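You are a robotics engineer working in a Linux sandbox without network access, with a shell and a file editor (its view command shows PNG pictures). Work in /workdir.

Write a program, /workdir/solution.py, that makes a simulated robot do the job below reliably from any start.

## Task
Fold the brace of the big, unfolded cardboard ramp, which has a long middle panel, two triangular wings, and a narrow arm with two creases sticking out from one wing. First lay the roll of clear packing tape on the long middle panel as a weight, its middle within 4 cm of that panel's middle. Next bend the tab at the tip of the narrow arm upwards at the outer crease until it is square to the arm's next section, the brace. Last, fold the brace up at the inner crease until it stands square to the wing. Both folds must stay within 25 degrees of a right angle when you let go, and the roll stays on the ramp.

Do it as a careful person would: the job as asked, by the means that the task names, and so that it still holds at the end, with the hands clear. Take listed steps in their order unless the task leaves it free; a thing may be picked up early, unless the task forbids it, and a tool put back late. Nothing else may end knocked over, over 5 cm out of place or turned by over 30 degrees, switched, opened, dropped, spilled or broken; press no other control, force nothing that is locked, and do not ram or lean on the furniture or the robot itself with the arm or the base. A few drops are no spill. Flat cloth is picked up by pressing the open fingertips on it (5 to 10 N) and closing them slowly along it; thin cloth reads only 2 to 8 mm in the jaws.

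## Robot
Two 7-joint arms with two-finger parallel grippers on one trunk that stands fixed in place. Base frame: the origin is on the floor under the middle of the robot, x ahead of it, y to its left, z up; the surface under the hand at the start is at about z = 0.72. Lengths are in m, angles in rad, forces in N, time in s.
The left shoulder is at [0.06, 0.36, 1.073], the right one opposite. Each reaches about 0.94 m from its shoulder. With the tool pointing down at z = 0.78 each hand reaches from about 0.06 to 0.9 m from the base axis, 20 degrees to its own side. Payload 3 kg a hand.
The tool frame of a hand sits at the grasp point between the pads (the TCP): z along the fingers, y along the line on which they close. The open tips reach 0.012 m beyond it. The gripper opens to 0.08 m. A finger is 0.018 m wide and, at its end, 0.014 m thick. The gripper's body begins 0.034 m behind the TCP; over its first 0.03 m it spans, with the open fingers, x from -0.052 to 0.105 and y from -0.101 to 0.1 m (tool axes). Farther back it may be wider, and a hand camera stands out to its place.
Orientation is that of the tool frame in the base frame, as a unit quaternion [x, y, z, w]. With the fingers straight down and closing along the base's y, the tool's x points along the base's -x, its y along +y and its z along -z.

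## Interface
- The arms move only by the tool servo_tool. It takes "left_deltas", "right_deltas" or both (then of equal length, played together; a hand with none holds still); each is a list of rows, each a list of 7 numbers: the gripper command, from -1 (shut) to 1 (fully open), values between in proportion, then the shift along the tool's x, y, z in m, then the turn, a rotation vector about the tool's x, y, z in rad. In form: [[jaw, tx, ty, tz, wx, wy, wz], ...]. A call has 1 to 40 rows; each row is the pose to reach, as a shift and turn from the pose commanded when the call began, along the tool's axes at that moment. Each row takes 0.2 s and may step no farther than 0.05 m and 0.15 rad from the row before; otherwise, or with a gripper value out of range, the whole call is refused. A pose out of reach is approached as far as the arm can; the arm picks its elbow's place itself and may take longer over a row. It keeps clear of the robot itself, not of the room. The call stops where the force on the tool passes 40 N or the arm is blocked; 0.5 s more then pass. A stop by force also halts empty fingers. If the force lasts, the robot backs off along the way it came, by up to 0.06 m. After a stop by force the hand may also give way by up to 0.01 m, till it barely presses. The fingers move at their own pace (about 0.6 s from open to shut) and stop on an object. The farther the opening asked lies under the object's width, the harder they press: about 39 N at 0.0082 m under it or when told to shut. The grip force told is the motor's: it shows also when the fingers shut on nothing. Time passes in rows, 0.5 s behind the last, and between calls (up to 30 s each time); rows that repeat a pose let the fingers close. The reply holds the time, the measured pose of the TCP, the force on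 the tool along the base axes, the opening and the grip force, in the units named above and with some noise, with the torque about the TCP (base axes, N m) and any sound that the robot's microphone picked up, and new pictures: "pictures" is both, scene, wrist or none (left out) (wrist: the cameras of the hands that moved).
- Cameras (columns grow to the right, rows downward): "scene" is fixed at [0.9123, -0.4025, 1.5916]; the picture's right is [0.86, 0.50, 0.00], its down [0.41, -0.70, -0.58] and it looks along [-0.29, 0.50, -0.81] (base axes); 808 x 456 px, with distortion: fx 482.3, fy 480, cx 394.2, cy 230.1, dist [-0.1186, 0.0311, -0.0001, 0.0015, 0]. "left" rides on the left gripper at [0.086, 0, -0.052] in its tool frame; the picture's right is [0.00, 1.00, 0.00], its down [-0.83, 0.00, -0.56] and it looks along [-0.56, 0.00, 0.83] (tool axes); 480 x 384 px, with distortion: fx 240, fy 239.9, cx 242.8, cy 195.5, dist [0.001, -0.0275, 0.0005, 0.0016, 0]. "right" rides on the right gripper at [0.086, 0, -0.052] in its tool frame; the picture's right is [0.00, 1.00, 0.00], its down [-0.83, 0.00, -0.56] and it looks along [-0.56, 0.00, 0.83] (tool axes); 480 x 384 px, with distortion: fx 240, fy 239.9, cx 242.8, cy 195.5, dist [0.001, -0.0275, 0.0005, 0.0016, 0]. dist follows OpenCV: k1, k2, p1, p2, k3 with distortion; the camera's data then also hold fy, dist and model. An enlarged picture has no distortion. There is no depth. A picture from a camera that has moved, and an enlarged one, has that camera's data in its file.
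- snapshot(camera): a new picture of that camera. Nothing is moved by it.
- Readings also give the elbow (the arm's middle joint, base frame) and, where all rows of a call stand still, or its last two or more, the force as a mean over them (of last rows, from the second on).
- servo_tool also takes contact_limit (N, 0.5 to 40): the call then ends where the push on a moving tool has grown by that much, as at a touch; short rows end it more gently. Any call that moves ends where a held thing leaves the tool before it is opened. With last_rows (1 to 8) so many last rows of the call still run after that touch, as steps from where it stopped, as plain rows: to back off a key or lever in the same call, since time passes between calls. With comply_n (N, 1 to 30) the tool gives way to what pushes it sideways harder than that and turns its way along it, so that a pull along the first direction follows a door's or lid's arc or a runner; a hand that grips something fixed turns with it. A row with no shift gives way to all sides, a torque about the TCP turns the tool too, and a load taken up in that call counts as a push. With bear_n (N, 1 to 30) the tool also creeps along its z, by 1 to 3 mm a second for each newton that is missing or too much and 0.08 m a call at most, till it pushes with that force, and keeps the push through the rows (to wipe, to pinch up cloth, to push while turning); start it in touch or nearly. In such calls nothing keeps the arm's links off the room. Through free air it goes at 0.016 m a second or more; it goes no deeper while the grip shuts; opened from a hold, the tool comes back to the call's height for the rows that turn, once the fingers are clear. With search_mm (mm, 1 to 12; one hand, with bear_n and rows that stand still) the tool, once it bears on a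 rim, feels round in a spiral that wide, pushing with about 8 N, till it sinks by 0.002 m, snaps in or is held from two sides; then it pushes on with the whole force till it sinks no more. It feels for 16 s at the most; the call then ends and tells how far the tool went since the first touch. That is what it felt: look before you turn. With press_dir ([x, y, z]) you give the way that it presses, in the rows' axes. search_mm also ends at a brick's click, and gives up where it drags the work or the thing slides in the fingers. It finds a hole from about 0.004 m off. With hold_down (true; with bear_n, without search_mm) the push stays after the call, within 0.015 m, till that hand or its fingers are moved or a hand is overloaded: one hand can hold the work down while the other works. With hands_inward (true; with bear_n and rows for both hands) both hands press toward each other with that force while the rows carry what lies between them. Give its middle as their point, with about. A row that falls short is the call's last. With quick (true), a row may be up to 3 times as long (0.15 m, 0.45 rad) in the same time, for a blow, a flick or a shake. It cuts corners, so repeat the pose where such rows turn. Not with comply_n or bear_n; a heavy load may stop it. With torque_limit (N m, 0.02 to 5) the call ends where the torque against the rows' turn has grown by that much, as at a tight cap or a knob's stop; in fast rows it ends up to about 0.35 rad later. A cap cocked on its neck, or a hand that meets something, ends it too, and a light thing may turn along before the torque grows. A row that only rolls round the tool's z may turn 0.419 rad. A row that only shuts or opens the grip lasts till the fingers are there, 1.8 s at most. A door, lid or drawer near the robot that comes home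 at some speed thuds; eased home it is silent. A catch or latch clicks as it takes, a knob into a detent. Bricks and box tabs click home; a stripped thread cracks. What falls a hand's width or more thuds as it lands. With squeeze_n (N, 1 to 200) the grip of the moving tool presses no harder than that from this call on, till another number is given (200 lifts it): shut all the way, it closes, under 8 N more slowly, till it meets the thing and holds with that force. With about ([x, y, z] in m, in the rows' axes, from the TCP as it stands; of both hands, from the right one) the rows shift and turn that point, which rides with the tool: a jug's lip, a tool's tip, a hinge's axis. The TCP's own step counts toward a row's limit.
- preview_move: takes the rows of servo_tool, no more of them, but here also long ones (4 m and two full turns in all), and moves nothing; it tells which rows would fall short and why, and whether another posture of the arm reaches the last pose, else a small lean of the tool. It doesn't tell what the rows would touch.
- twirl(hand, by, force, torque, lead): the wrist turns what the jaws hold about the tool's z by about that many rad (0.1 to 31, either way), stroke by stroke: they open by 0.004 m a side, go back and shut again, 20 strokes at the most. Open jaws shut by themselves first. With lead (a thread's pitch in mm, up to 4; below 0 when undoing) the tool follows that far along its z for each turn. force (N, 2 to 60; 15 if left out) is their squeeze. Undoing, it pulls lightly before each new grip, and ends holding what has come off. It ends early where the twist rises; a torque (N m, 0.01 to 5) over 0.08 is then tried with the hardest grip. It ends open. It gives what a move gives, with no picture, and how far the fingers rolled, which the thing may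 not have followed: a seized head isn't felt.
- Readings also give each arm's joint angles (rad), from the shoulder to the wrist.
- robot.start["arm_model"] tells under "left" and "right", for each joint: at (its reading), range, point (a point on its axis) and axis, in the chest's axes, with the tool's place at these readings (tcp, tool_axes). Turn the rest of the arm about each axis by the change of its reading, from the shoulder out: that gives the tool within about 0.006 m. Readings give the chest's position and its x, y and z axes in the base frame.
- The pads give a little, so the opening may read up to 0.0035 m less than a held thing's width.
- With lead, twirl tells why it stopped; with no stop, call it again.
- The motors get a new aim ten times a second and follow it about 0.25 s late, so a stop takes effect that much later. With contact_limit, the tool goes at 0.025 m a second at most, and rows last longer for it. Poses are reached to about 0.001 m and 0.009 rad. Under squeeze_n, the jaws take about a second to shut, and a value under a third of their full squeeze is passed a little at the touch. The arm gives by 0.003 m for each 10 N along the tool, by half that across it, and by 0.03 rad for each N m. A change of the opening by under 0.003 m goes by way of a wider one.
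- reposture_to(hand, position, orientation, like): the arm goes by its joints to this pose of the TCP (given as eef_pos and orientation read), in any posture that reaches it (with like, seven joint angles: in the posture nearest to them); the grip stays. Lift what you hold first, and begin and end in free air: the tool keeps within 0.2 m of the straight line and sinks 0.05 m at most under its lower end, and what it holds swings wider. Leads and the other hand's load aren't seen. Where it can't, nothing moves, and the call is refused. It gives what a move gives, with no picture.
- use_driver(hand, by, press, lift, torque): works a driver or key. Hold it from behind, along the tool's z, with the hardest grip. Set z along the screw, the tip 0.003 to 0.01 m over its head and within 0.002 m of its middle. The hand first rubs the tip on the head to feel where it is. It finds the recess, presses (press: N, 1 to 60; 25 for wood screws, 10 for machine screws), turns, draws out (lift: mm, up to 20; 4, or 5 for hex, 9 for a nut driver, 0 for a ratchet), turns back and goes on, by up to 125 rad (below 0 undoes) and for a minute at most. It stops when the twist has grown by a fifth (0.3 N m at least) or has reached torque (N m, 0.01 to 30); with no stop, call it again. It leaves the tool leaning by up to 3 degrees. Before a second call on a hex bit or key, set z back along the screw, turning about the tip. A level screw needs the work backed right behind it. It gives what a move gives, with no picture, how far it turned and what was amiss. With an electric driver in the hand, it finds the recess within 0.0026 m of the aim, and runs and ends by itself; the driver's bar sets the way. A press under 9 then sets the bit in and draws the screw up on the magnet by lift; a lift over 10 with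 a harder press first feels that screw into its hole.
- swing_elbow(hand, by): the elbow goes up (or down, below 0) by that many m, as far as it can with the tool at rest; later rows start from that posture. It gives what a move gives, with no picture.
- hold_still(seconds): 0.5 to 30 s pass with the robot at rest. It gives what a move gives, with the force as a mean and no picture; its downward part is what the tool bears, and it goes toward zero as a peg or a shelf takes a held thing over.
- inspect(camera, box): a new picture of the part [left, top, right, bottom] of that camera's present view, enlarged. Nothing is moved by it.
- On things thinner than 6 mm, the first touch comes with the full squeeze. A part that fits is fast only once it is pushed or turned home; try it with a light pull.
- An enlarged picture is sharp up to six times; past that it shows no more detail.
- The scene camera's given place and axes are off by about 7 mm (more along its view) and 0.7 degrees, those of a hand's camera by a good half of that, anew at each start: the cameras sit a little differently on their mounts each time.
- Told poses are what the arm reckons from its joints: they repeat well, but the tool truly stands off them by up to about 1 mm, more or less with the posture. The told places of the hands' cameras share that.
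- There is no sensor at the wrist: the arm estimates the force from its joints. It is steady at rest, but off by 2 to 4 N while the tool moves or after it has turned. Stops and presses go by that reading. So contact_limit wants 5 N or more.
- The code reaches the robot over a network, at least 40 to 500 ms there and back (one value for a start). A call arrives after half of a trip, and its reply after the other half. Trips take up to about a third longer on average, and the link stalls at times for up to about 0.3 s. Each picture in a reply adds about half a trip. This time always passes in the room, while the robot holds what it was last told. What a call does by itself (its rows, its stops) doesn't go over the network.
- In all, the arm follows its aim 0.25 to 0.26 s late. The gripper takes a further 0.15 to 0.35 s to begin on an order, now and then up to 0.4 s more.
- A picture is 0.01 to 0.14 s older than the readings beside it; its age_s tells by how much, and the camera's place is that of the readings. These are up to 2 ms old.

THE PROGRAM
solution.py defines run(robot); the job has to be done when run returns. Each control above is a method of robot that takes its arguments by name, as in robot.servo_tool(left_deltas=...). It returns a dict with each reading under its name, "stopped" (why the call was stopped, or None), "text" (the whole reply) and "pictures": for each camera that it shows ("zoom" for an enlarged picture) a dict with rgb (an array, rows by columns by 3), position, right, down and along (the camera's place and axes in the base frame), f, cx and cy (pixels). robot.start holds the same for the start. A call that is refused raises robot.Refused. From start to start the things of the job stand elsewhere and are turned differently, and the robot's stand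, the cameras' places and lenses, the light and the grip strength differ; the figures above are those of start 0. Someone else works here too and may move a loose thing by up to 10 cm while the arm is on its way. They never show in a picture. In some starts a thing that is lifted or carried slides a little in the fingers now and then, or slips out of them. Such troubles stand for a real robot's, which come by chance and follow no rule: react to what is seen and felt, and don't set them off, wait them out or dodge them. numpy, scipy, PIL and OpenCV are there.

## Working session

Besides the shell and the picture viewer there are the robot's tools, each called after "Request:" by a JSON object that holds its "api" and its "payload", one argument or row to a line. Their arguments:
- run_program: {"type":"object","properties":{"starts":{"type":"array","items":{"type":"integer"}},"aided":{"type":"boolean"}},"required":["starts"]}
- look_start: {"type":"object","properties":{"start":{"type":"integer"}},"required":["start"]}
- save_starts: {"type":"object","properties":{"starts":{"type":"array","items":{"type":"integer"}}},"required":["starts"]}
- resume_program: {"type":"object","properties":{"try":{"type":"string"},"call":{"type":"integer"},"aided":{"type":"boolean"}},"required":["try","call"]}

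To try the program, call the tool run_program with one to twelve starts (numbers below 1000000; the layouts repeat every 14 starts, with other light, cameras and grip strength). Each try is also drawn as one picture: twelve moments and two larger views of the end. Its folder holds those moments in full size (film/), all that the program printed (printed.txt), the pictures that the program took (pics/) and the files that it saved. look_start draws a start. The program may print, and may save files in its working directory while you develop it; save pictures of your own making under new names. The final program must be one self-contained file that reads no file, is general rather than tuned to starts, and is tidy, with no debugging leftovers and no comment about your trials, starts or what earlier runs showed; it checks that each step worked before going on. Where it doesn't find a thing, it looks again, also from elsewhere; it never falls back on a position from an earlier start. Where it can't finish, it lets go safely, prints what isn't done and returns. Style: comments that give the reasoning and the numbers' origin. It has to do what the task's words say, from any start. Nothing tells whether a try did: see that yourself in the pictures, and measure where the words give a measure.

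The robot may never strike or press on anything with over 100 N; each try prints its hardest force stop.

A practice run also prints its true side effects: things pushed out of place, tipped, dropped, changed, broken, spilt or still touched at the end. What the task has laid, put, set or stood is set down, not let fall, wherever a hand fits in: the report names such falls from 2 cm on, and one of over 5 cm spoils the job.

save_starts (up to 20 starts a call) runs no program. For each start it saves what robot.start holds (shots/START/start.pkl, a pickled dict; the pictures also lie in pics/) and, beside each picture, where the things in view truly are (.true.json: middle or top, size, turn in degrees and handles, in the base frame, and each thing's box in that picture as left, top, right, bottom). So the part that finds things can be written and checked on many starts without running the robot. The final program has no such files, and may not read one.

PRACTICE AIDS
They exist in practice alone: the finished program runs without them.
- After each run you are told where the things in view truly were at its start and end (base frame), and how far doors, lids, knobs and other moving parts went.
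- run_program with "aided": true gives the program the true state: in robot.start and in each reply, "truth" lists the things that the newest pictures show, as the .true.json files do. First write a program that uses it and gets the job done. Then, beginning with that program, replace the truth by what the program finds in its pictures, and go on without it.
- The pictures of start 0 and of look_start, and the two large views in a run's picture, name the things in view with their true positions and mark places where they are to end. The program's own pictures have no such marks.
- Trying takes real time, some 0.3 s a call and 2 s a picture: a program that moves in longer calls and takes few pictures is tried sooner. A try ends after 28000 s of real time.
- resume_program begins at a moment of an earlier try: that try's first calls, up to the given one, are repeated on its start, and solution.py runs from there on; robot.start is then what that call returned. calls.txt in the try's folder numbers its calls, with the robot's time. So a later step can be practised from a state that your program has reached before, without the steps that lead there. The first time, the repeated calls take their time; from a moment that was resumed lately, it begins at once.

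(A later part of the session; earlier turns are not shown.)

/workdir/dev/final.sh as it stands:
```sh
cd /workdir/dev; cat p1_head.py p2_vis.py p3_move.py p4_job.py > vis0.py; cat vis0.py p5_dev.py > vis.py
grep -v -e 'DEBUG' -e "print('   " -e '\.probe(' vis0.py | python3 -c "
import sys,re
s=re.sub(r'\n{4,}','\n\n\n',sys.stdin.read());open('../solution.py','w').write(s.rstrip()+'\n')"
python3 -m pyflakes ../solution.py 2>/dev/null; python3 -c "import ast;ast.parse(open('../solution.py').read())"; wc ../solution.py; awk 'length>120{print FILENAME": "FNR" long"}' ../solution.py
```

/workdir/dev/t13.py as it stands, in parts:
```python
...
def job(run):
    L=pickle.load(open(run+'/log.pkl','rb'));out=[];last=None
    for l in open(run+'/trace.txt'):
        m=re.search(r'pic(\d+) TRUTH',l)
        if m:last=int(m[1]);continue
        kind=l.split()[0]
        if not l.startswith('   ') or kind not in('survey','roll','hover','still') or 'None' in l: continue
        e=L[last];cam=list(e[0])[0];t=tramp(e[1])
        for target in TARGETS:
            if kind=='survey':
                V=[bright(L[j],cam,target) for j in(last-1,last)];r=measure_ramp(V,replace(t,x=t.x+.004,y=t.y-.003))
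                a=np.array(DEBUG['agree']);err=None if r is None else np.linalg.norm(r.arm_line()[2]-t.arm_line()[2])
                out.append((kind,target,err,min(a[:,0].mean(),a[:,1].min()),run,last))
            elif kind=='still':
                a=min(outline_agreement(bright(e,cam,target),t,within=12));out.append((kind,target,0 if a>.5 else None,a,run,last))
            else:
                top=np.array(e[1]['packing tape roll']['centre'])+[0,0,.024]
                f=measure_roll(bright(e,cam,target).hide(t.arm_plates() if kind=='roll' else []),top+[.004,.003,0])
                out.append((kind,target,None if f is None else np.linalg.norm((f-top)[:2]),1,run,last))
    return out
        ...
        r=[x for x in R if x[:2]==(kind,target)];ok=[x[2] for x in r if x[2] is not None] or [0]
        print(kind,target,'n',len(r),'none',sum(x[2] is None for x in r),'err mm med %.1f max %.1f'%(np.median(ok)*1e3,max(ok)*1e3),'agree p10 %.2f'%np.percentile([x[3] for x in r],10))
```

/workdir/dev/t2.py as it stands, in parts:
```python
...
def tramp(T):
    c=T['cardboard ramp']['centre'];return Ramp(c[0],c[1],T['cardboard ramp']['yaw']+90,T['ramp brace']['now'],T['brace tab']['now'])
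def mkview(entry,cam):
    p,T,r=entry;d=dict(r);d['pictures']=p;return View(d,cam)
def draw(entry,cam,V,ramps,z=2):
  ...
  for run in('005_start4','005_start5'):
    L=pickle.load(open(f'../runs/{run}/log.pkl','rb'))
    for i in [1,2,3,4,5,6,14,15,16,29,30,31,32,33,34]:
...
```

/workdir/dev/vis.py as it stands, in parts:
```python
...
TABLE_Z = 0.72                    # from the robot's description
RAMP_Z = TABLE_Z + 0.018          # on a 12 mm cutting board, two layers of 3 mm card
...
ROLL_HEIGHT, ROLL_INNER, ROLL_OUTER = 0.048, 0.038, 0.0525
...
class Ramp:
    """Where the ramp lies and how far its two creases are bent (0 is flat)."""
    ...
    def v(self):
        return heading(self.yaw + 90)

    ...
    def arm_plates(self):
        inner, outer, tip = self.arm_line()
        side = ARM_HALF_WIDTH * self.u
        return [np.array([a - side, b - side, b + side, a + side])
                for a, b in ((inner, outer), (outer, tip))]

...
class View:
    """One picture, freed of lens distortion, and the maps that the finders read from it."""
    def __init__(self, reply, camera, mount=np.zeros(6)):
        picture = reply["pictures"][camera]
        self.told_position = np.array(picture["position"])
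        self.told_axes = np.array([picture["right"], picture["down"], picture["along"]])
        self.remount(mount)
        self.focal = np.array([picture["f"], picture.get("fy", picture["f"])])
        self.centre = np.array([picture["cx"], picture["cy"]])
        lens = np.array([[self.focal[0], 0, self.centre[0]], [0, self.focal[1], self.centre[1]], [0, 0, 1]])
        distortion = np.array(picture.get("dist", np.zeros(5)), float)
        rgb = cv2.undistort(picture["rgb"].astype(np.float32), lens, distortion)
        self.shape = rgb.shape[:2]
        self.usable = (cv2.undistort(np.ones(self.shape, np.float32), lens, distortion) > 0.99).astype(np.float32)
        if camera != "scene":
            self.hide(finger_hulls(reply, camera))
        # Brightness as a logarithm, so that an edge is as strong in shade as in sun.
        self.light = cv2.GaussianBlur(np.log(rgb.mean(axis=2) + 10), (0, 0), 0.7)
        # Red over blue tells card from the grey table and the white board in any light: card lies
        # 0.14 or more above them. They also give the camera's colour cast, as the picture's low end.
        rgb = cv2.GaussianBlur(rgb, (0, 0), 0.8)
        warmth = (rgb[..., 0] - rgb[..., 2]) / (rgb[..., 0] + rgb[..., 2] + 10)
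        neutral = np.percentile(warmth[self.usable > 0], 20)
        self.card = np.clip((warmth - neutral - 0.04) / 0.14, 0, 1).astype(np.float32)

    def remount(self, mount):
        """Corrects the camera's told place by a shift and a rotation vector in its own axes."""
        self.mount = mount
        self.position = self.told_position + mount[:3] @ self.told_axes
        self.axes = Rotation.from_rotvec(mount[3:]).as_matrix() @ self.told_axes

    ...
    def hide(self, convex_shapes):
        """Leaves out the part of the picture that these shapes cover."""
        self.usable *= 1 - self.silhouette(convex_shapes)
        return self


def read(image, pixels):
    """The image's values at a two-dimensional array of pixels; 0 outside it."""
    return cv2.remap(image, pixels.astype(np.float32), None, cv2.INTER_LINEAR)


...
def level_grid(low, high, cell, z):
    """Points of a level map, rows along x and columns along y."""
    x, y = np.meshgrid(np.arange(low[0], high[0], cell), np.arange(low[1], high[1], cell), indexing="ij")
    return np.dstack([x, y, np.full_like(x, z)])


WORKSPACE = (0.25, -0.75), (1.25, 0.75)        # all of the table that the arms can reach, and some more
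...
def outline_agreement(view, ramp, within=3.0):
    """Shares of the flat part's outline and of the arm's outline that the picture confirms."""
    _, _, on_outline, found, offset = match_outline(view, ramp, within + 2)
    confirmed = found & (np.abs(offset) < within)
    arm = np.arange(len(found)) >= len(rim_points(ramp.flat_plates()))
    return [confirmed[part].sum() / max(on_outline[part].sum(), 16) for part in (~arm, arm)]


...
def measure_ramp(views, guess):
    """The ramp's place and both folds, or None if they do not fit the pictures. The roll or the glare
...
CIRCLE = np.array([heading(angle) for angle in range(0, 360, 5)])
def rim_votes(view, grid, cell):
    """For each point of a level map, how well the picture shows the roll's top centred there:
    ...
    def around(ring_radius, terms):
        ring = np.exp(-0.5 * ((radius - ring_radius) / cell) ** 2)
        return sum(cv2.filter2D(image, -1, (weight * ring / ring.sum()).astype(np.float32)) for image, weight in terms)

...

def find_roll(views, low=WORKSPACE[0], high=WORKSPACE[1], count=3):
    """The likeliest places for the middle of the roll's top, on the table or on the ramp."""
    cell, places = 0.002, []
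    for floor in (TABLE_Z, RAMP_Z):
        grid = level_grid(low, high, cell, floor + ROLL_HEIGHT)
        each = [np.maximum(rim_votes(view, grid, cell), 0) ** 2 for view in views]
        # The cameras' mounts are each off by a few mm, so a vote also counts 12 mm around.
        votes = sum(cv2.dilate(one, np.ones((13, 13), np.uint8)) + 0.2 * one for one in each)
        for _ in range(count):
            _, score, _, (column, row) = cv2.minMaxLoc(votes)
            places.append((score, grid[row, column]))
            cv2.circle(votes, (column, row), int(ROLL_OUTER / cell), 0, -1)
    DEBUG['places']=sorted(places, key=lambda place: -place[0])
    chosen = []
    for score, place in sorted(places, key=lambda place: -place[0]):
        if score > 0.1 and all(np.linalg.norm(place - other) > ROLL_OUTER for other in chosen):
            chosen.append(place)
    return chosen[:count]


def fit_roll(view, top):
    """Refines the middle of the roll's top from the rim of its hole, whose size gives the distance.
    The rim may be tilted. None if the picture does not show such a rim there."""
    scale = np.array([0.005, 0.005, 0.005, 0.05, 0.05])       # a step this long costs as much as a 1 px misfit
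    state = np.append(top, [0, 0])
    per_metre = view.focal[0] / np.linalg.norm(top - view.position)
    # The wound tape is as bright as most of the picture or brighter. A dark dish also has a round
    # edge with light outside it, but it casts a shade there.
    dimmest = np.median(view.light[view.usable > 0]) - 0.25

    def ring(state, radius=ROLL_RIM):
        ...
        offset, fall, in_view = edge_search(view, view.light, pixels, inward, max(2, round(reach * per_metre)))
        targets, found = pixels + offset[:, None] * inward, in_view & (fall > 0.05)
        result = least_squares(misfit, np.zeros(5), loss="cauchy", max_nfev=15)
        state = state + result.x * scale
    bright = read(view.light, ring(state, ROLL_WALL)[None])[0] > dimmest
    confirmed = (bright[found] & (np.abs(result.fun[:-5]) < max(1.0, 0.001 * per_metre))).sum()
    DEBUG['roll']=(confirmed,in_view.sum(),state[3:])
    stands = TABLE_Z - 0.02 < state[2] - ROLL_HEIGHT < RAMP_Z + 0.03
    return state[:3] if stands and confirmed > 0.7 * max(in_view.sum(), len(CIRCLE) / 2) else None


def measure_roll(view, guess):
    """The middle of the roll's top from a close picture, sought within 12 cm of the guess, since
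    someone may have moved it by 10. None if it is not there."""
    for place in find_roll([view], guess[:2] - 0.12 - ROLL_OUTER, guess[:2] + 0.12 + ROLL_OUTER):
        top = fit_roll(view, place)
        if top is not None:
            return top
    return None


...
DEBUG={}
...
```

```bash
cd /workdir/dev; python3 - <<'E'
s=open('p2_vis.py').read()
old=s[s.index("        rgb = cv2.GaussianBlur(rgb, (0, 0), 0.8)\n"):s.index("        self.card = ")]
new='''        red, green, blue = cv2.split(cv2.GaussianBlur(rgb, (0, 0), 0.8))
        # Too bright a picture clips the red first. On card, red is to green about as green is to
        # blue, which restores it; and what is clipped to white has no cast left.
        red = np.where(red > 245, np.maximum(red, green ** 2 / (blue + 1)), red)
        warmth = (red - blue) / (red + blue + 10)
        neutral = np.percentile(warmth[self.usable > 0], 20) * np.clip((255 - blue) / 20, 0, 1)
'''
open('p2_vis.py','w').write(s.replace(old,new))
E
cat p1_head.py p2_vis.py p3_move.py p4_job.py p5_dev.py > vis.py
export OMP_NUM_THREADS=1; time python3 t13.py 0 220 245 270
cat > t14.py <<'E'
# real overexposed pictures of an unaided run
from vis import *
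import json,sys
from PIL import Image
def load(run,name,width=.08):
    j=json.load(open(f'../runs/{run}/pics/{name}.json'));j['rgb']=np.array(Image.open(f'../runs/{run}/pics/{name}.png').convert('RGB'));cam=name.split('_')[1]
    y=np.array(j['right']);d=np.array(j['down']);a=np.array(j['along']);x=-.83*d-.56*a;z=-.56*d+.83*a
    R=Rotation.from_matrix(np.column_stack([x,y,z]));p=np.array(j['position'])-R.apply([.086,0,-.052])
    return View({'pictures':{cam:j},cam+'_eef_pos':p,cam+'_orientation':R.as_quat(),cam+'_width':width},cam)
if __name__=='__main__':
    t=Ramp(.655,.262,7,16.8,24);run='014_start211';ims=[]
    for a,b in(('010','013'),('028','031'),('073','076'),('096','099')):
        V=[load(run,k+'_right') for k in(a,b)];print(a,measure_ramp(V,t),np.round(DEBUG['agree'],2).tolist());ims.append(V[0].card)
    for k in('066','083','085'):
        V=load(run,k+'_right',.048);print(k,outline_agreement(V,t,12));ims.append(V.card)
    cv2.imwrite('o.png',255*np.vstack([np.hstack(ims[:3]),np.hstack(ims[3:6])]))
E
python3 t14.py; cat p1_head.py p2_vis.bak p3_move.py p4_job.py p5_dev.py > vis.py; cp o.png b.png; python3 t14.py; cp o.png a.png;cat p1_head.py p2_vis.py p3_move.py p4_job.py p5_dev.py > vis.py
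```

```text
survey 0 n 71 none 0 err mm med 1.9 max 7.2 agree p10 0.86
survey 220 n 71 none 15 err mm med 2.7 max 40.3 agree p10 0.58
survey 245 n 71 none 35 err mm med 3.7 max 6.0 agree p10 0.28
survey 270 n 71 none 69 err mm med 3.3 max 3.5 agree p10 0.00
still 0 n 28 none 2 err mm med 0.0 max 0.0 agree p10 0.68
still 220 n 28 none 3 err mm med 0.0 max 0.0 agree p10 0.50
still 245 n 28 none 7 err mm med 0.0 max 0.0 agree p10 0.36
still 270 n 28 none 12 err mm med 0.0 max 0.0 agree p10 0.06
roll 0 n 61 none 0 err mm med 5.3 max 9.8 agree p10 1.00
roll 220 n 61 none 0 err mm med 5.4 max 11.3 agree p10 1.00
roll 245 n 61 none 3 err mm med 5.4 max 13.5 agree p10 1.00
roll 270 n 61 none 10 err mm med 6.9 max 16.6 agree p10 1.00
hover 0 n 31 none 1 err mm med 2.9 max 10.0 agree p10 1.00
hover 220 n 31 none 1 err mm med 3.1 max 10.0 agree p10 1.00
hover 245 n 31 none 1 err mm med 3.4 max 10.0 agree p10 1.00
hover 270 n 31 none 3 err mm med 3.9 max 10.1 agree p10 1.00
010 Ramp(x=0.6573163022292642, y=0.26292303283815405, yaw=6.879866306038425, brace=16.166264647530696, tab=24.76111007051054) [[0.79, 1.0], [0.92, 0.99]]
028 Ramp(x=0.6569293828755164, y=0.26161201709383924, yaw=6.995599729273012, brace=18.732550492738174, tab=22.622822860460634) [[0.98, 1.0], [0.93, 0.99]]
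073 Ramp(x=0.6577650020193496, y=0.2629407736806587, yaw=6.709011831817444, brace=16.611373486849036, tab=24.169584483059726) [[0.81, 1.0], [0.9, 0.99]]
096 Ramp(x=0.663163048430877, y=0.2624827968471598, yaw=5.721094116611607, brace=18.302148121281704, tab=89.19338357935584) [[0.85, 0.98], [0.91, 0.98]]
066 [0.8777777777777778, 0.9764705882352941]
083 [0.9354838709677419, 0.9782608695652174]
085 [0.9294117647058824, 0.9770114942528736]
010 None [[0.39, 0.9], [0.82, 0.97]]
028 Ramp(x=0.6575882878389189, y=0.26233375159498595, yaw=6.815419706266558, brace=19.17269337281258, tab=21.41242559284756) [[0.98, 1.0], [0.76, 0.99]]
073 Ramp(x=0.6576977514352931, y=0.2633867972807298, yaw=6.690534798110871, brace=17.543929660328835, tab=22.709173201634286) [[0.75, 1.0], [0.88, 0.99]]
096 Ramp(x=0.6632348205321891, y=0.2623674628087213, yaw=5.705617756930707, brace=18.379743179312932, tab=89.16881688019406) [[0.85, 0.98], [0.88, 0.98]]
066 [0.25555555555555554, 0.8352941176470589]
083 [0.6881720430107527, 0.9782608695652174]
085 [0.8823529411764706, 0.9770114942528736]
real	1m11.964s
user	1m59.872s
sys	0m0.802s
[ WARN:0@1.631] global loadsave.cpp:1063 imwrite_ Unsupported depth image for selected encoder is fallbacked to CV_8U.
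[ WARN:0@1.671] global loadsave.cpp:1063 imwrite_ Unsupported depth image for selected encoder is fallbacked to CV_8U.
```

```bash
cd /workdir/dev; cat > t15.py <<'E'
from vis import *
from t2 import *
R=pickle.load(open('t13.pkl','rb'))
def bright(e,cam,target):
    p=dict(e[0][cam]);a=p['rgb'].astype(np.float32)
    if target: p['rgb']=np.clip(a*target/np.median(a.mean(2)),0,255).astype(np.uint8)
    return ({cam:p},e[1],e[2])
sel=[x for x in R if x[0]=='survey' and x[2] and x[2]>.01]+[x for x in R if x[:3]==('survey',220,None)][::7]
print([x for x in R if x[0] in('still','hover') and x[1]==0 and x[2] is None])
ims=[]
for x in sel[:3]:
    print(x);L=pickle.load(open(x[4]+'/log.pkl','rb'));i=x[5];cam=list(L[i][0])[0];t=tramp(L[i][1])
    E=[bright(L[j],cam,x[1]) for j in(i-1,i)];V=[mkview(e,cam) for e in E];r=measure_ramp(V,replace(t,x=t.x+.004,y=t.y-.003));print(t,r,np.round(DEBUG['agree'],2))
    ims.append(np.hstack([draw(e,cam,v,[r],z=1) for e,v in zip(E,V)]+[np.dstack([v.card*255]*3).astype(np.uint8) for v in V]))
cv2.imwrite('o.png',cv2.resize(np.vstack(ims),None,fx=.8,fy=.8,interpolation=cv2.INTER_AREA))
E
python3 t15.py
```

```text
[('still', 0, None, 0.5, '../runs/010_start5', 23), ('hover', 0, None, 1, '../runs/010_start7', 25), ('still', 0, None, 0.4418604651162791, '../runs/013_start1', 15)]
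('survey', 220, 0.04028358242728852, 0.6761851437103397, '../runs/010_start12', 35)
Ramp(x=0.754, y=0.214, yaw=7.0, brace=84.7, tab=88.8) Ramp(x=0.7569249323477821, y=0.21370013121359008, yaw=7.048247179515209, brace=84.54191487802673, tab=110.53600037521483) [[0.81 0.86]
 [0.54 0.77]]
('survey', 220, 0.026419521920779045, 0.6832535885167463, '../runs/013_start12', 55)
Ramp(x=0.755, y=0.213, yaw=7.0, brace=84.6, tab=89.4) Ramp(x=0.7578107288627586, y=0.21309742618140104, yaw=7.060240468158316, brace=84.5740586817538, tab=103.51532070217428) [[0.82 0.9 ]
 [0.55 0.73]]
('survey', 220, None, 0.45535714285714285, '../runs/010_start12', 2)
Ramp(x=0.755, y=0.212, yaw=7.0, brace=16.8, tab=24.0) None [[0.62 0.99]
 [0.29 1.  ]]
```

View /workdir/dev/o.png

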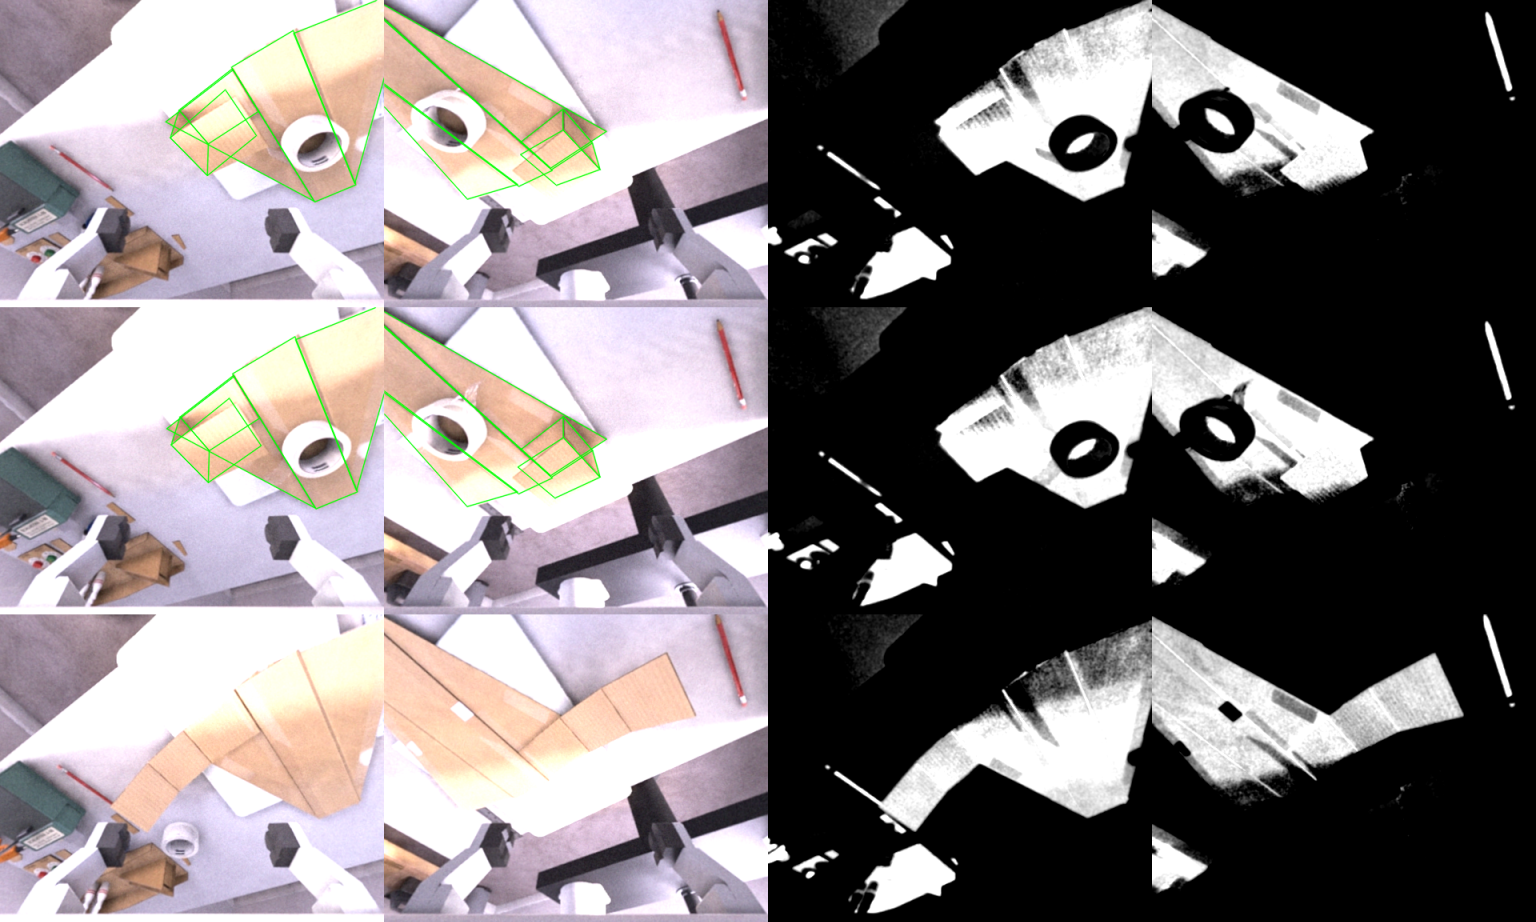

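```bash
cd /workdir/dev; grep -h still ../runs/01[0-3]_*/trace.txt | tr -d '[],' | awk '{m=$2<$3?$2:$3; printf "%.2f\n",m}' | sort | head -8 | xargs; cat > t16.py <<'E'
# replay the roll looks of an unaided run
from t14 import *
import glob,os
for run in sys.argv[1:]:
  ims=[];top=None
  for f in sorted(glob.glob(f'../runs/{run}/pics/*_[lr]*.json'))[2:]:
    n=os.path.basename(f)[:-5];j=json.load(open(f))
    if j['position'][2]<.95 and j['along'][2]<-.5 :
        V=load(run,n,.048);x=np.array(j['position'])+np.array(j['along'])*.15
        fs=[(p,fit_roll(V,p),DEBUG['roll']) for p in find_roll([V],x[:2]-.2,x[:2]+.2,2)]
        print(run,n,np.round(j['position'],3),[(None if f is None else f.round(3),d[:2]) for p,f,d in fs])
        ims.append(cv2.imread(f[:-4]+'png'))
  if run==sys.argv[1]:
    ims=(ims+[ims[0]*0]*6)[:6];cv2.imwrite('o.png',np.vstack([np.hstack(ims[:3]),np.hstack(ims[3:6])]))
E
python3 t16.py 014_start202 014_start203
```

```text
0.00 0.00 0.00 0.01 0.03 0.04 0.68 0.76
014_start202 021_right [ 0.77  -0.062  0.863] [(array([ 0.843, -0.114,  0.766]), (58, 58))]
014_start202 042_right [ 0.768 -0.061  0.865] [(array([ 0.841, -0.114,  0.766]), (59, 59))]
014_start202 066_left [0.656 0.028 0.878] [(array([0.75 , 0.004, 0.775]), (51, 58))]
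014_start202 084_left [0.77  0.11  0.854] [(array([0.748, 0.003, 0.778]), (72, 72))]
014_start202 099_left [0.769 0.111 0.853] [(array([0.748, 0.003, 0.778]), (72, 72))]
014_start202 121_right [ 0.512 -0.286  0.94 ] [(None, (30, 72)), (None, (21, 72))]
014_start202 123_right [ 0.503 -0.233  0.894] [(None, (27, 72)), (None, (39, 72))]
014_start203 021_right [ 0.837 -0.107  0.87 ] [(array([ 0.805, -0.166,  0.769]), (72, 72))]
014_start203 039_right [ 0.757 -0.082  0.851] [(array([ 0.843, -0.144,  0.769]), (59, 59))]
014_start203 064_right [ 0.513 -0.333  0.942] [(None, (35, 72)), (None, (31, 72))]
014_start203 066_right [ 0.505 -0.28   0.897] [(None, (25, 72)), (None, (12, 72))]
```

View /workdir/dev/o.png

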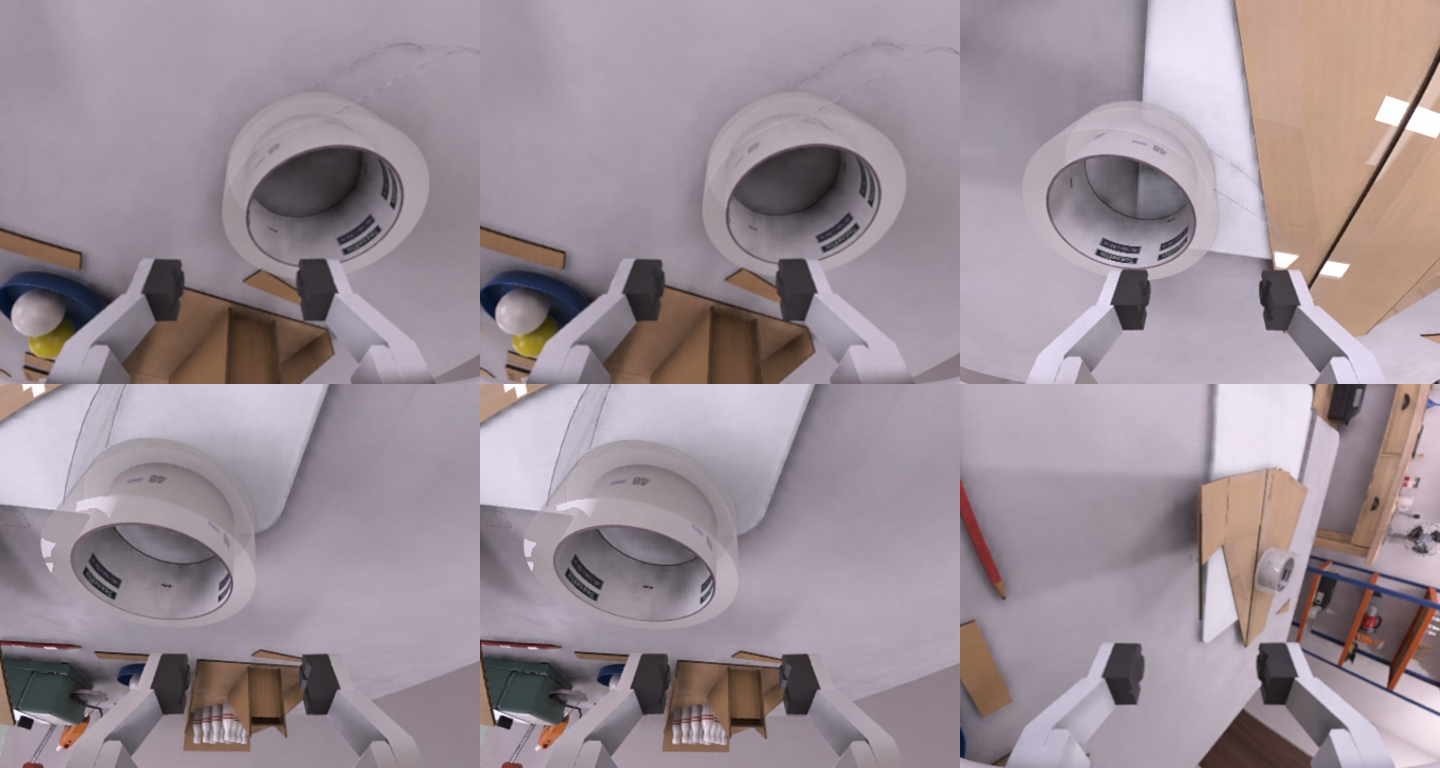

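```bash
cd /workdir/dev; ls ../runs/014_start202/pics | grep png | xargs; cat > t17.py <<'E'
from t14 import *
import glob,os
run='014_start202';t=Ramp(.705,.212,7,16.8,24);g=np.array([.748,.003,.778])
names=[os.path.basename(f)[:-5] for f in sorted(glob.glob(f'../runs/{run}/pics/*_left.json'))]
names=[n for n in names if 70<int(n[:3])<100];print(names)
ims=[]
for k in (0,4):
    V=[load(run,n) for n in names[k:k+2]];r=measure_ramp(V,t);m=V[0].mount;print(r,m*1e3)
    V=load(run,names[k+2]);V.remount(m);a=measure_roll(V.hide(t.arm_plates()),g);print('far',a,DEBUG['roll'])
    V=load(run,names[k+3],.048);V.remount(m);b=measure_roll(V,a);print('near',b,DEBUG['roll'],DEBUG['places'][:3])
E
python3 t17.py
```

```text
000_left.png 000_right.png 000_scene.png 003_left.png 006_left.png 010_right.png 013_right.png 014_scene.png 017_right.png 021_right.png 031_right.png 034_right.png 035_scene.png 038_right.png 042_right.png 054_right.png 057_right.png 058_scene.png 061_right.png 066_left.png 074_left.png 077_left.png 078_scene.png 080_left.png 084_left.png 090_left.png 092_left.png 093_scene.png 095_left.png 099_left.png 111_left.png 113_left.png 114_scene.png 116_left.png 121_right.png 123_right.png 133_right.png 136_right.png 137_scene.png 139_right.png 144_left.png 146_left.png 156_left.png 159_left.png 160_scene.png 162_left.png
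['074_left', '077_left', '080_left', '084_left', '090_left', '092_left', '095_left', '099_left']
Ramp(x=0.7048585757261299, y=0.21178348555949175, yaw=6.9380870528387115, brace=17.215701364748575, tab=22.781419426084696) [-0.0738 -0.5163 -3.8158  7.6055 -1.1961 -0.8564]
far [0.747  0.0043 0.7827] (68, 72, array([-0.0296,  0.0437]))
near None (8, 72, array([ 0.3413, -0.1741])) [(0.6073223352432251, array([ 0.7385, -0.0042,  0.768 ])), (0.6018669009208679, array([0.7485, 0.0118, 0.786 ])), (0.3122611343860626, array([0.7665, 0.0398, 0.768 ]))]
Ramp(x=0.7048215447993244, y=0.21182715764148258, yaw=6.922898462813608, brace=17.372029602624163, tab=22.733210342947046) [-0.3416  0.1677 -3.6809  5.6802 -1.2505 -0.9929]
far [0.7471 0.0041 0.7825] (68, 72, array([-0.038 ,  0.0471]))
near [0.7474 0.0052 0.7813] (72, 72, array([-0.0078, -0.0038])) [(0.6258987784385681, array([0.7486, 0.0116, 0.786 ])), (0.5823366641998291, array([ 0.7386, -0.0064,  0.768 ])), (0.2953590750694275, array([0.7546, 0.0436, 0.768 ]))]
```

```bash
cd /workdir/dev; python3 - <<'E'
s=open('p2_vis.py').read()
a=s.index("def find_roll(");b=s.index("def fit_roll(")
print(s[a:b])
new='''def likely_tops(views, low, high):
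    """Places for the middle of the roll's top, the likeliest first: up to three for a roll on the
    table and three for one on the ramp."""
    cell, places = 0.002, []
    for floor in (TABLE_Z, RAMP_Z):
        grid = level_grid(low, high, cell, floor + ROLL_HEIGHT)
        each = [np.maximum(rim_votes(view, grid, cell), 0) ** 2 for view in views]
        # The cameras' mounts are each off by a few mm, so a vote also counts 12 mm around.
        votes = sum(cv2.dilate(one, np.ones((13, 13), np.uint8)) + 0.2 * one for one in each)
        for _ in range(3):
            _, score, _, (column, row) = cv2.minMaxLoc(votes)
            places.append((score, grid[row, column]))
            cv2.circle(votes, (column, row), int(ROLL_OUTER / cell), 0, -1)
    DEBUG['places']=sorted(places, key=lambda place: -place[0])
    return [place for score, place in sorted(places, key=lambda place: -place[0]) if score > 0.1]


def find_roll(views):
    """Up to three separate places on the table that are worth a close look for the roll."""
    chosen = []
    for place in likely_tops(views, *WORKSPACE):
        if all(np.linalg.norm(place - other) > ROLL_OUTER for other in chosen):
            chosen.append(place)
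    return chosen[:3]


'''
s=s[:a]+new+s[b:]
s=s.replace("for place in find_roll([view], guess[:2] - 0.12","for place in likely_tops([view], guess[:2] - 0.12")
open('p2_vis.py','w').write(s)
E
cat p1_head.py p2_vis.py p3_move.py p4_job.py p5_dev.py > vis.py; python3 t17.py | cut -c1-120; export OMP_NUM_THREADS=1; python3 t13.py 0 235 | grep -v "survey\|still"
cat > t18.py <<'E'
# false rolls: every candidate of every hand picture that passes the rim fit, against the truth
from vis import *
from t2 import *
import glob
from multiprocessing import Pool
def job(run):
    L=pickle.load(open(run+'/log.pkl','rb'));out=[]
    for i,e in enumerate(L):
        for cam in e[0]:
            if cam=='scene' or e[2][cam+'_width']<.04 or 'packing tape roll' not in e[1] or 'ramp brace' not in e[1]: continue
            V=mkview(e,cam).hide(tramp(e[1]).arm_plates());t=np.array(e[1]['packing tape roll']['centre'])+[0,0,.024]
            for k,p in enumerate(likely_tops([V],*WORKSPACE)):
                if np.linalg.norm(p-V.position)>.5: continue
                f=fit_roll(V,p)
                if f is not None: out.append((run[8:],i,k,round(np.linalg.norm((f-t)[:2]),3),round(f[2]-t[2],3),f.round(3).tolist()))
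    return out
R=sum(Pool(2).map(job,[f[:-8] for f in sorted(glob.glob('../runs/01[013]_*/log.pkl'))]),[])
print(len(R));[print(r) for r in R if r[3]>.018 or abs(r[4])>.02]
E
time python3 t18.py
```

```text
def find_roll(views, low=WORKSPACE[0], high=WORKSPACE[1], count=3):
    """The likeliest places for the middle of the roll's top, on the table or on the ramp."""
    cell, places = 0.002, []
    for floor in (TABLE_Z, RAMP_Z):
        grid = level_grid(low, high, cell, floor + ROLL_HEIGHT)
        each = [np.maximum(rim_votes(view, grid, cell), 0) ** 2 for view in views]
        # The cameras' mounts are each off by a few mm, so a vote also counts 12 mm around.
        votes = sum(cv2.dilate(one, np.ones((13, 13), np.uint8)) + 0.2 * one for one in each)
        for _ in range(count):
            _, score, _, (column, row) = cv2.minMaxLoc(votes)
            places.append((score, grid[row, column]))
            cv2.circle(votes, (column, row), int(ROLL_OUTER / cell), 0, -1)
    DEBUG['places']=sorted(places, key=lambda place: -place[0])
    chosen = []
    for score, place in sorted(places, key=lambda place: -place[0]):
        if score > 0.1 and all(np.linalg.norm(place - other) > ROLL_OUTER for other in chosen):
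            chosen.append(place)
    return chosen[:count]



['074_left', '077_left', '080_left', '084_left', '090_left', '092_left', '095_left', '099_left']
Ramp(x=0.7048585757261299, y=0.21178348555949175, yaw=6.9380870528387115, brace=17.215701364748575, tab=22.7814194260846
far [0.747  0.0043 0.7827] (68, 72, array([-0.0296,  0.0437]))
near [0.7476 0.0055 0.7809] (72, 72, array([-0.0099, -0.0043])) [(0.6073223352432251, array([ 0.7385, -0.0042,  0.768 ])
Ramp(x=0.7048215447993244, y=0.21182715764148258, yaw=6.922898462813608, brace=17.372029602624163, tab=22.73321034294704
far [0.7471 0.0041 0.7825] (68, 72, array([-0.038 ,  0.0471]))
near [0.7474 0.0052 0.7813] (72, 72, array([-0.0078, -0.0038])) [(0.6258987784385681, array([0.7486, 0.0116, 0.786 ])), 
roll 0 n 61 none 0 err mm med 5.3 max 9.8 agree p10 1.00
roll 235 n 61 none 2 err mm med 5.4 max 12.2 agree p10 1.00
hover 0 n 31 none 0 err mm med 3.0 max 10.0 agree p10 1.00
hover 235 n 31 none 0 err mm med 3.5 max 10.0 agree p10 1.00
455
('010_start2', 22, 1, 0.01, -0.024, [0.712, 0.208, 0.762])
('010_start2', 32, 1, 0.01, -0.025, [0.712, 0.208, 0.761])
('010_start5', 19, 1, 0.011, -0.025, [0.664, 0.168, 0.761])
('010_start5', 29, 1, 0.009, -0.023, [0.666, 0.166, 0.763])
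('010_start6', 17, 4, 0.09, 0.025, [0.858, -0.203, 0.793])
('010_start6', 33, 0, 0.034, -0.009, [0.718, 0.244, 0.777])
('011_start11', 19, 1, 0.007, -0.022, [0.671, 0.128, 0.763])
('011_start11', 25, 1, 0.024, -0.029, [0.712, 0.236, 0.757])
('011_start11', 27, 1, 0.005, -0.025, [0.706, 0.207, 0.761])
('011_start11', 32, 1, 0.01, -0.024, [0.712, 0.219, 0.762])
('011_start11', 35, 1, 0.021, -0.027, [0.713, 0.232, 0.759])
real	0m31.762s
user	1m0.755s
sys	0m1.643s
```

```bash
cd /workdir/dev; python3 - <<'E'
s=open('p2_vis.py').read()
s=s.replace('''    The rim may be tilted. None if the picture does not show such a rim there."""''','''    The rim may be tilted. Gives the number of the rim's points that the picture confirms, or 0 if
    it does not show such a rim there, and that middle."""''')
s=s.replace('''    return state[:3] if stands and confirmed > 0.7 * max(in_view.sum(), len(CIRCLE) / 2) else None''','''    return (confirmed if stands and confirmed > 0.7 * max(in_view.sum(), len(CIRCLE) / 2) else 0), state[:3]''')
a=s.index("    for place in likely_tops([view], guess")
s=s[:a]+'''    places = likely_tops([view], guess[:2] - 0.12 - ROLL_OUTER, guess[:2] + 0.12 + ROLL_OUTER)
    confirmed, top = max((fit_roll(view, place) for place in places), key=lambda fit: fit[0], default=(0, None))
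    return top if confirmed else None
'''
open('p2_vis.py','w').write(s)
E
tail -45 p2_vis.py; cat p1_head.py p2_vis.py p3_move.py p4_job.py p5_dev.py > vis.py; python3 t17.py | cut -c1-60; export OMP_NUM_THREADS=1; sed -i 's/np.linalg.norm((f-top)\[:2\]),1,/np.linalg.norm((f-top)[:2]),1 if f is None else -abs(f[2]-top[2])*1e3,/; s/np.percentile(\[x\[3\] for x in r\],10)/np.percentile([x[3] for x in r],10 if kind[0]=="s" else 0)/' t13.py; python3 t13.py 0 235
```

```text
    for place in likely_tops(views, *WORKSPACE):
        if all(np.linalg.norm(place - other) > ROLL_OUTER for other in chosen):
            chosen.append(place)
    return chosen[:3]


def fit_roll(view, top):
    """Refines the middle of the roll's top from the rim of its hole, whose size gives the distance.
    The rim may be tilted. Gives the number of the rim's points that the picture confirms, or 0 if
    it does not show such a rim there, and that middle."""
    scale = np.array([0.005, 0.005, 0.005, 0.05, 0.05])       # a step this long costs as much as a 1 px misfit
    state = np.append(top, [0, 0])
    per_metre = view.focal[0] / np.linalg.norm(top - view.position)
    # The wound tape is as bright as most of the picture or brighter. A dark dish also has a round
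    # edge with light outside it, but it casts a shade there.
    dimmest = np.median(view.light[view.usable > 0]) - 0.25

    def ring(state, radius=ROLL_RIM):
        return view.project(state[:3] + Rotation.from_rotvec([*state[3:], 0]).apply(radius * CIRCLE))

    def misfit(step):
        return np.append(((ring(state + step * scale) - targets) * inward).sum(axis=1)[found], step)

    for reach in (0.006, 0.005, 0.004, 0.003, 0.002):
        pixels = ring(state)
        inward = (np.roll(pixels, -1, 0) - np.roll(pixels, 1, 0))[:, ::-1] * (1, -1)
        inward /= np.linalg.norm(inward, axis=1, keepdims=True) + 1e-9
        inward *= np.sign(((view.project(state[:3]) - pixels) * inward).sum(axis=1, keepdims=True))
        offset, fall, in_view = edge_search(view, view.light, pixels, inward, max(2, round(reach * per_metre)))
        targets, found = pixels + offset[:, None] * inward, in_view & (fall > 0.05)
        result = least_squares(misfit, np.zeros(5), loss="cauchy", max_nfev=15)
        state = state + result.x * scale
    bright = read(view.light, ring(state, ROLL_WALL)[None])[0] > dimmest
    confirmed = (bright[found] & (np.abs(result.fun[:-5]) < max(1.0, 0.001 * per_metre))).sum()
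    DEBUG['roll']=(confirmed,in_view.sum(),state[3:])
    stands = TABLE_Z - 0.02 < state[2] - ROLL_HEIGHT < RAMP_Z + 0.03
    return (confirmed if stands and confirmed > 0.7 * max(in_view.sum(), len(CIRCLE) / 2) else 0), state[:3]


def measure_roll(view, guess):
    """The middle of the roll's top from a close picture, sought within 12 cm of the guess, since
    someone may have moved it by 10. None if it is not there."""
    places = likely_tops([view], guess[:2] - 0.12 - ROLL_OUTER, guess[:2] + 0.12 + ROLL_OUTER)
    confirmed, top = max((fit_roll(view, place) for place in places), key=lambda fit: fit[0], default=(0, None))
    return top if confirmed else None
['074_left', '077_left', '080_left', '084_left', '090_left',
Ramp(x=0.7048585757261299, y=0.21178348555949175, yaw=6.9380
far [0.747  0.0043 0.7827] (5, 72, array([0.0326, 0.0268]))
near [0.7476 0.0055 0.7809] (0, 49, array([ 0.0387, -0.0494]
Ramp(x=0.7048215447993244, y=0.21182715764148258, yaw=6.9228
far [0.7471 0.0041 0.7825] (10, 72, array([0.0488, 0.0252]))
near [0.7474 0.0052 0.7813] (0, 51, array([ 0.055, -0.027]))
survey 0 n 71 none 0 err mm med 1.9 max 7.2 agree p10 0.86
survey 235 n 71 none 22 err mm med 3.2 max 6.8 agree p10 0.31
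still 0 n 28 none 2 err mm med 0.0 max 0.0 agree p10 0.68
still 235 n 28 none 7 err mm med 0.0 max 0.0 agree p10 0.43
roll 0 n 61 none 0 err mm med 5.3 max 9.8 agree p10 -14.64
roll 235 n 61 none 2 err mm med 5.4 max 12.2 agree p10 -21.88
hover 0 n 31 none 0 err mm med 3.0 max 10.0 agree p10 -12.11
hover 235 n 31 none 0 err mm med 3.5 max 10.0 agree p10 -12.27
```

```bash
cd /workdir; sh dev/final.sh; diff runs/014_start211/solution.py solution.py | grep -c '^[<>]'; grep -n "DEBUG\|probe\|truth\|open(" solution.py
```

```text
  784  5193 39537 ../solution.py
40
```

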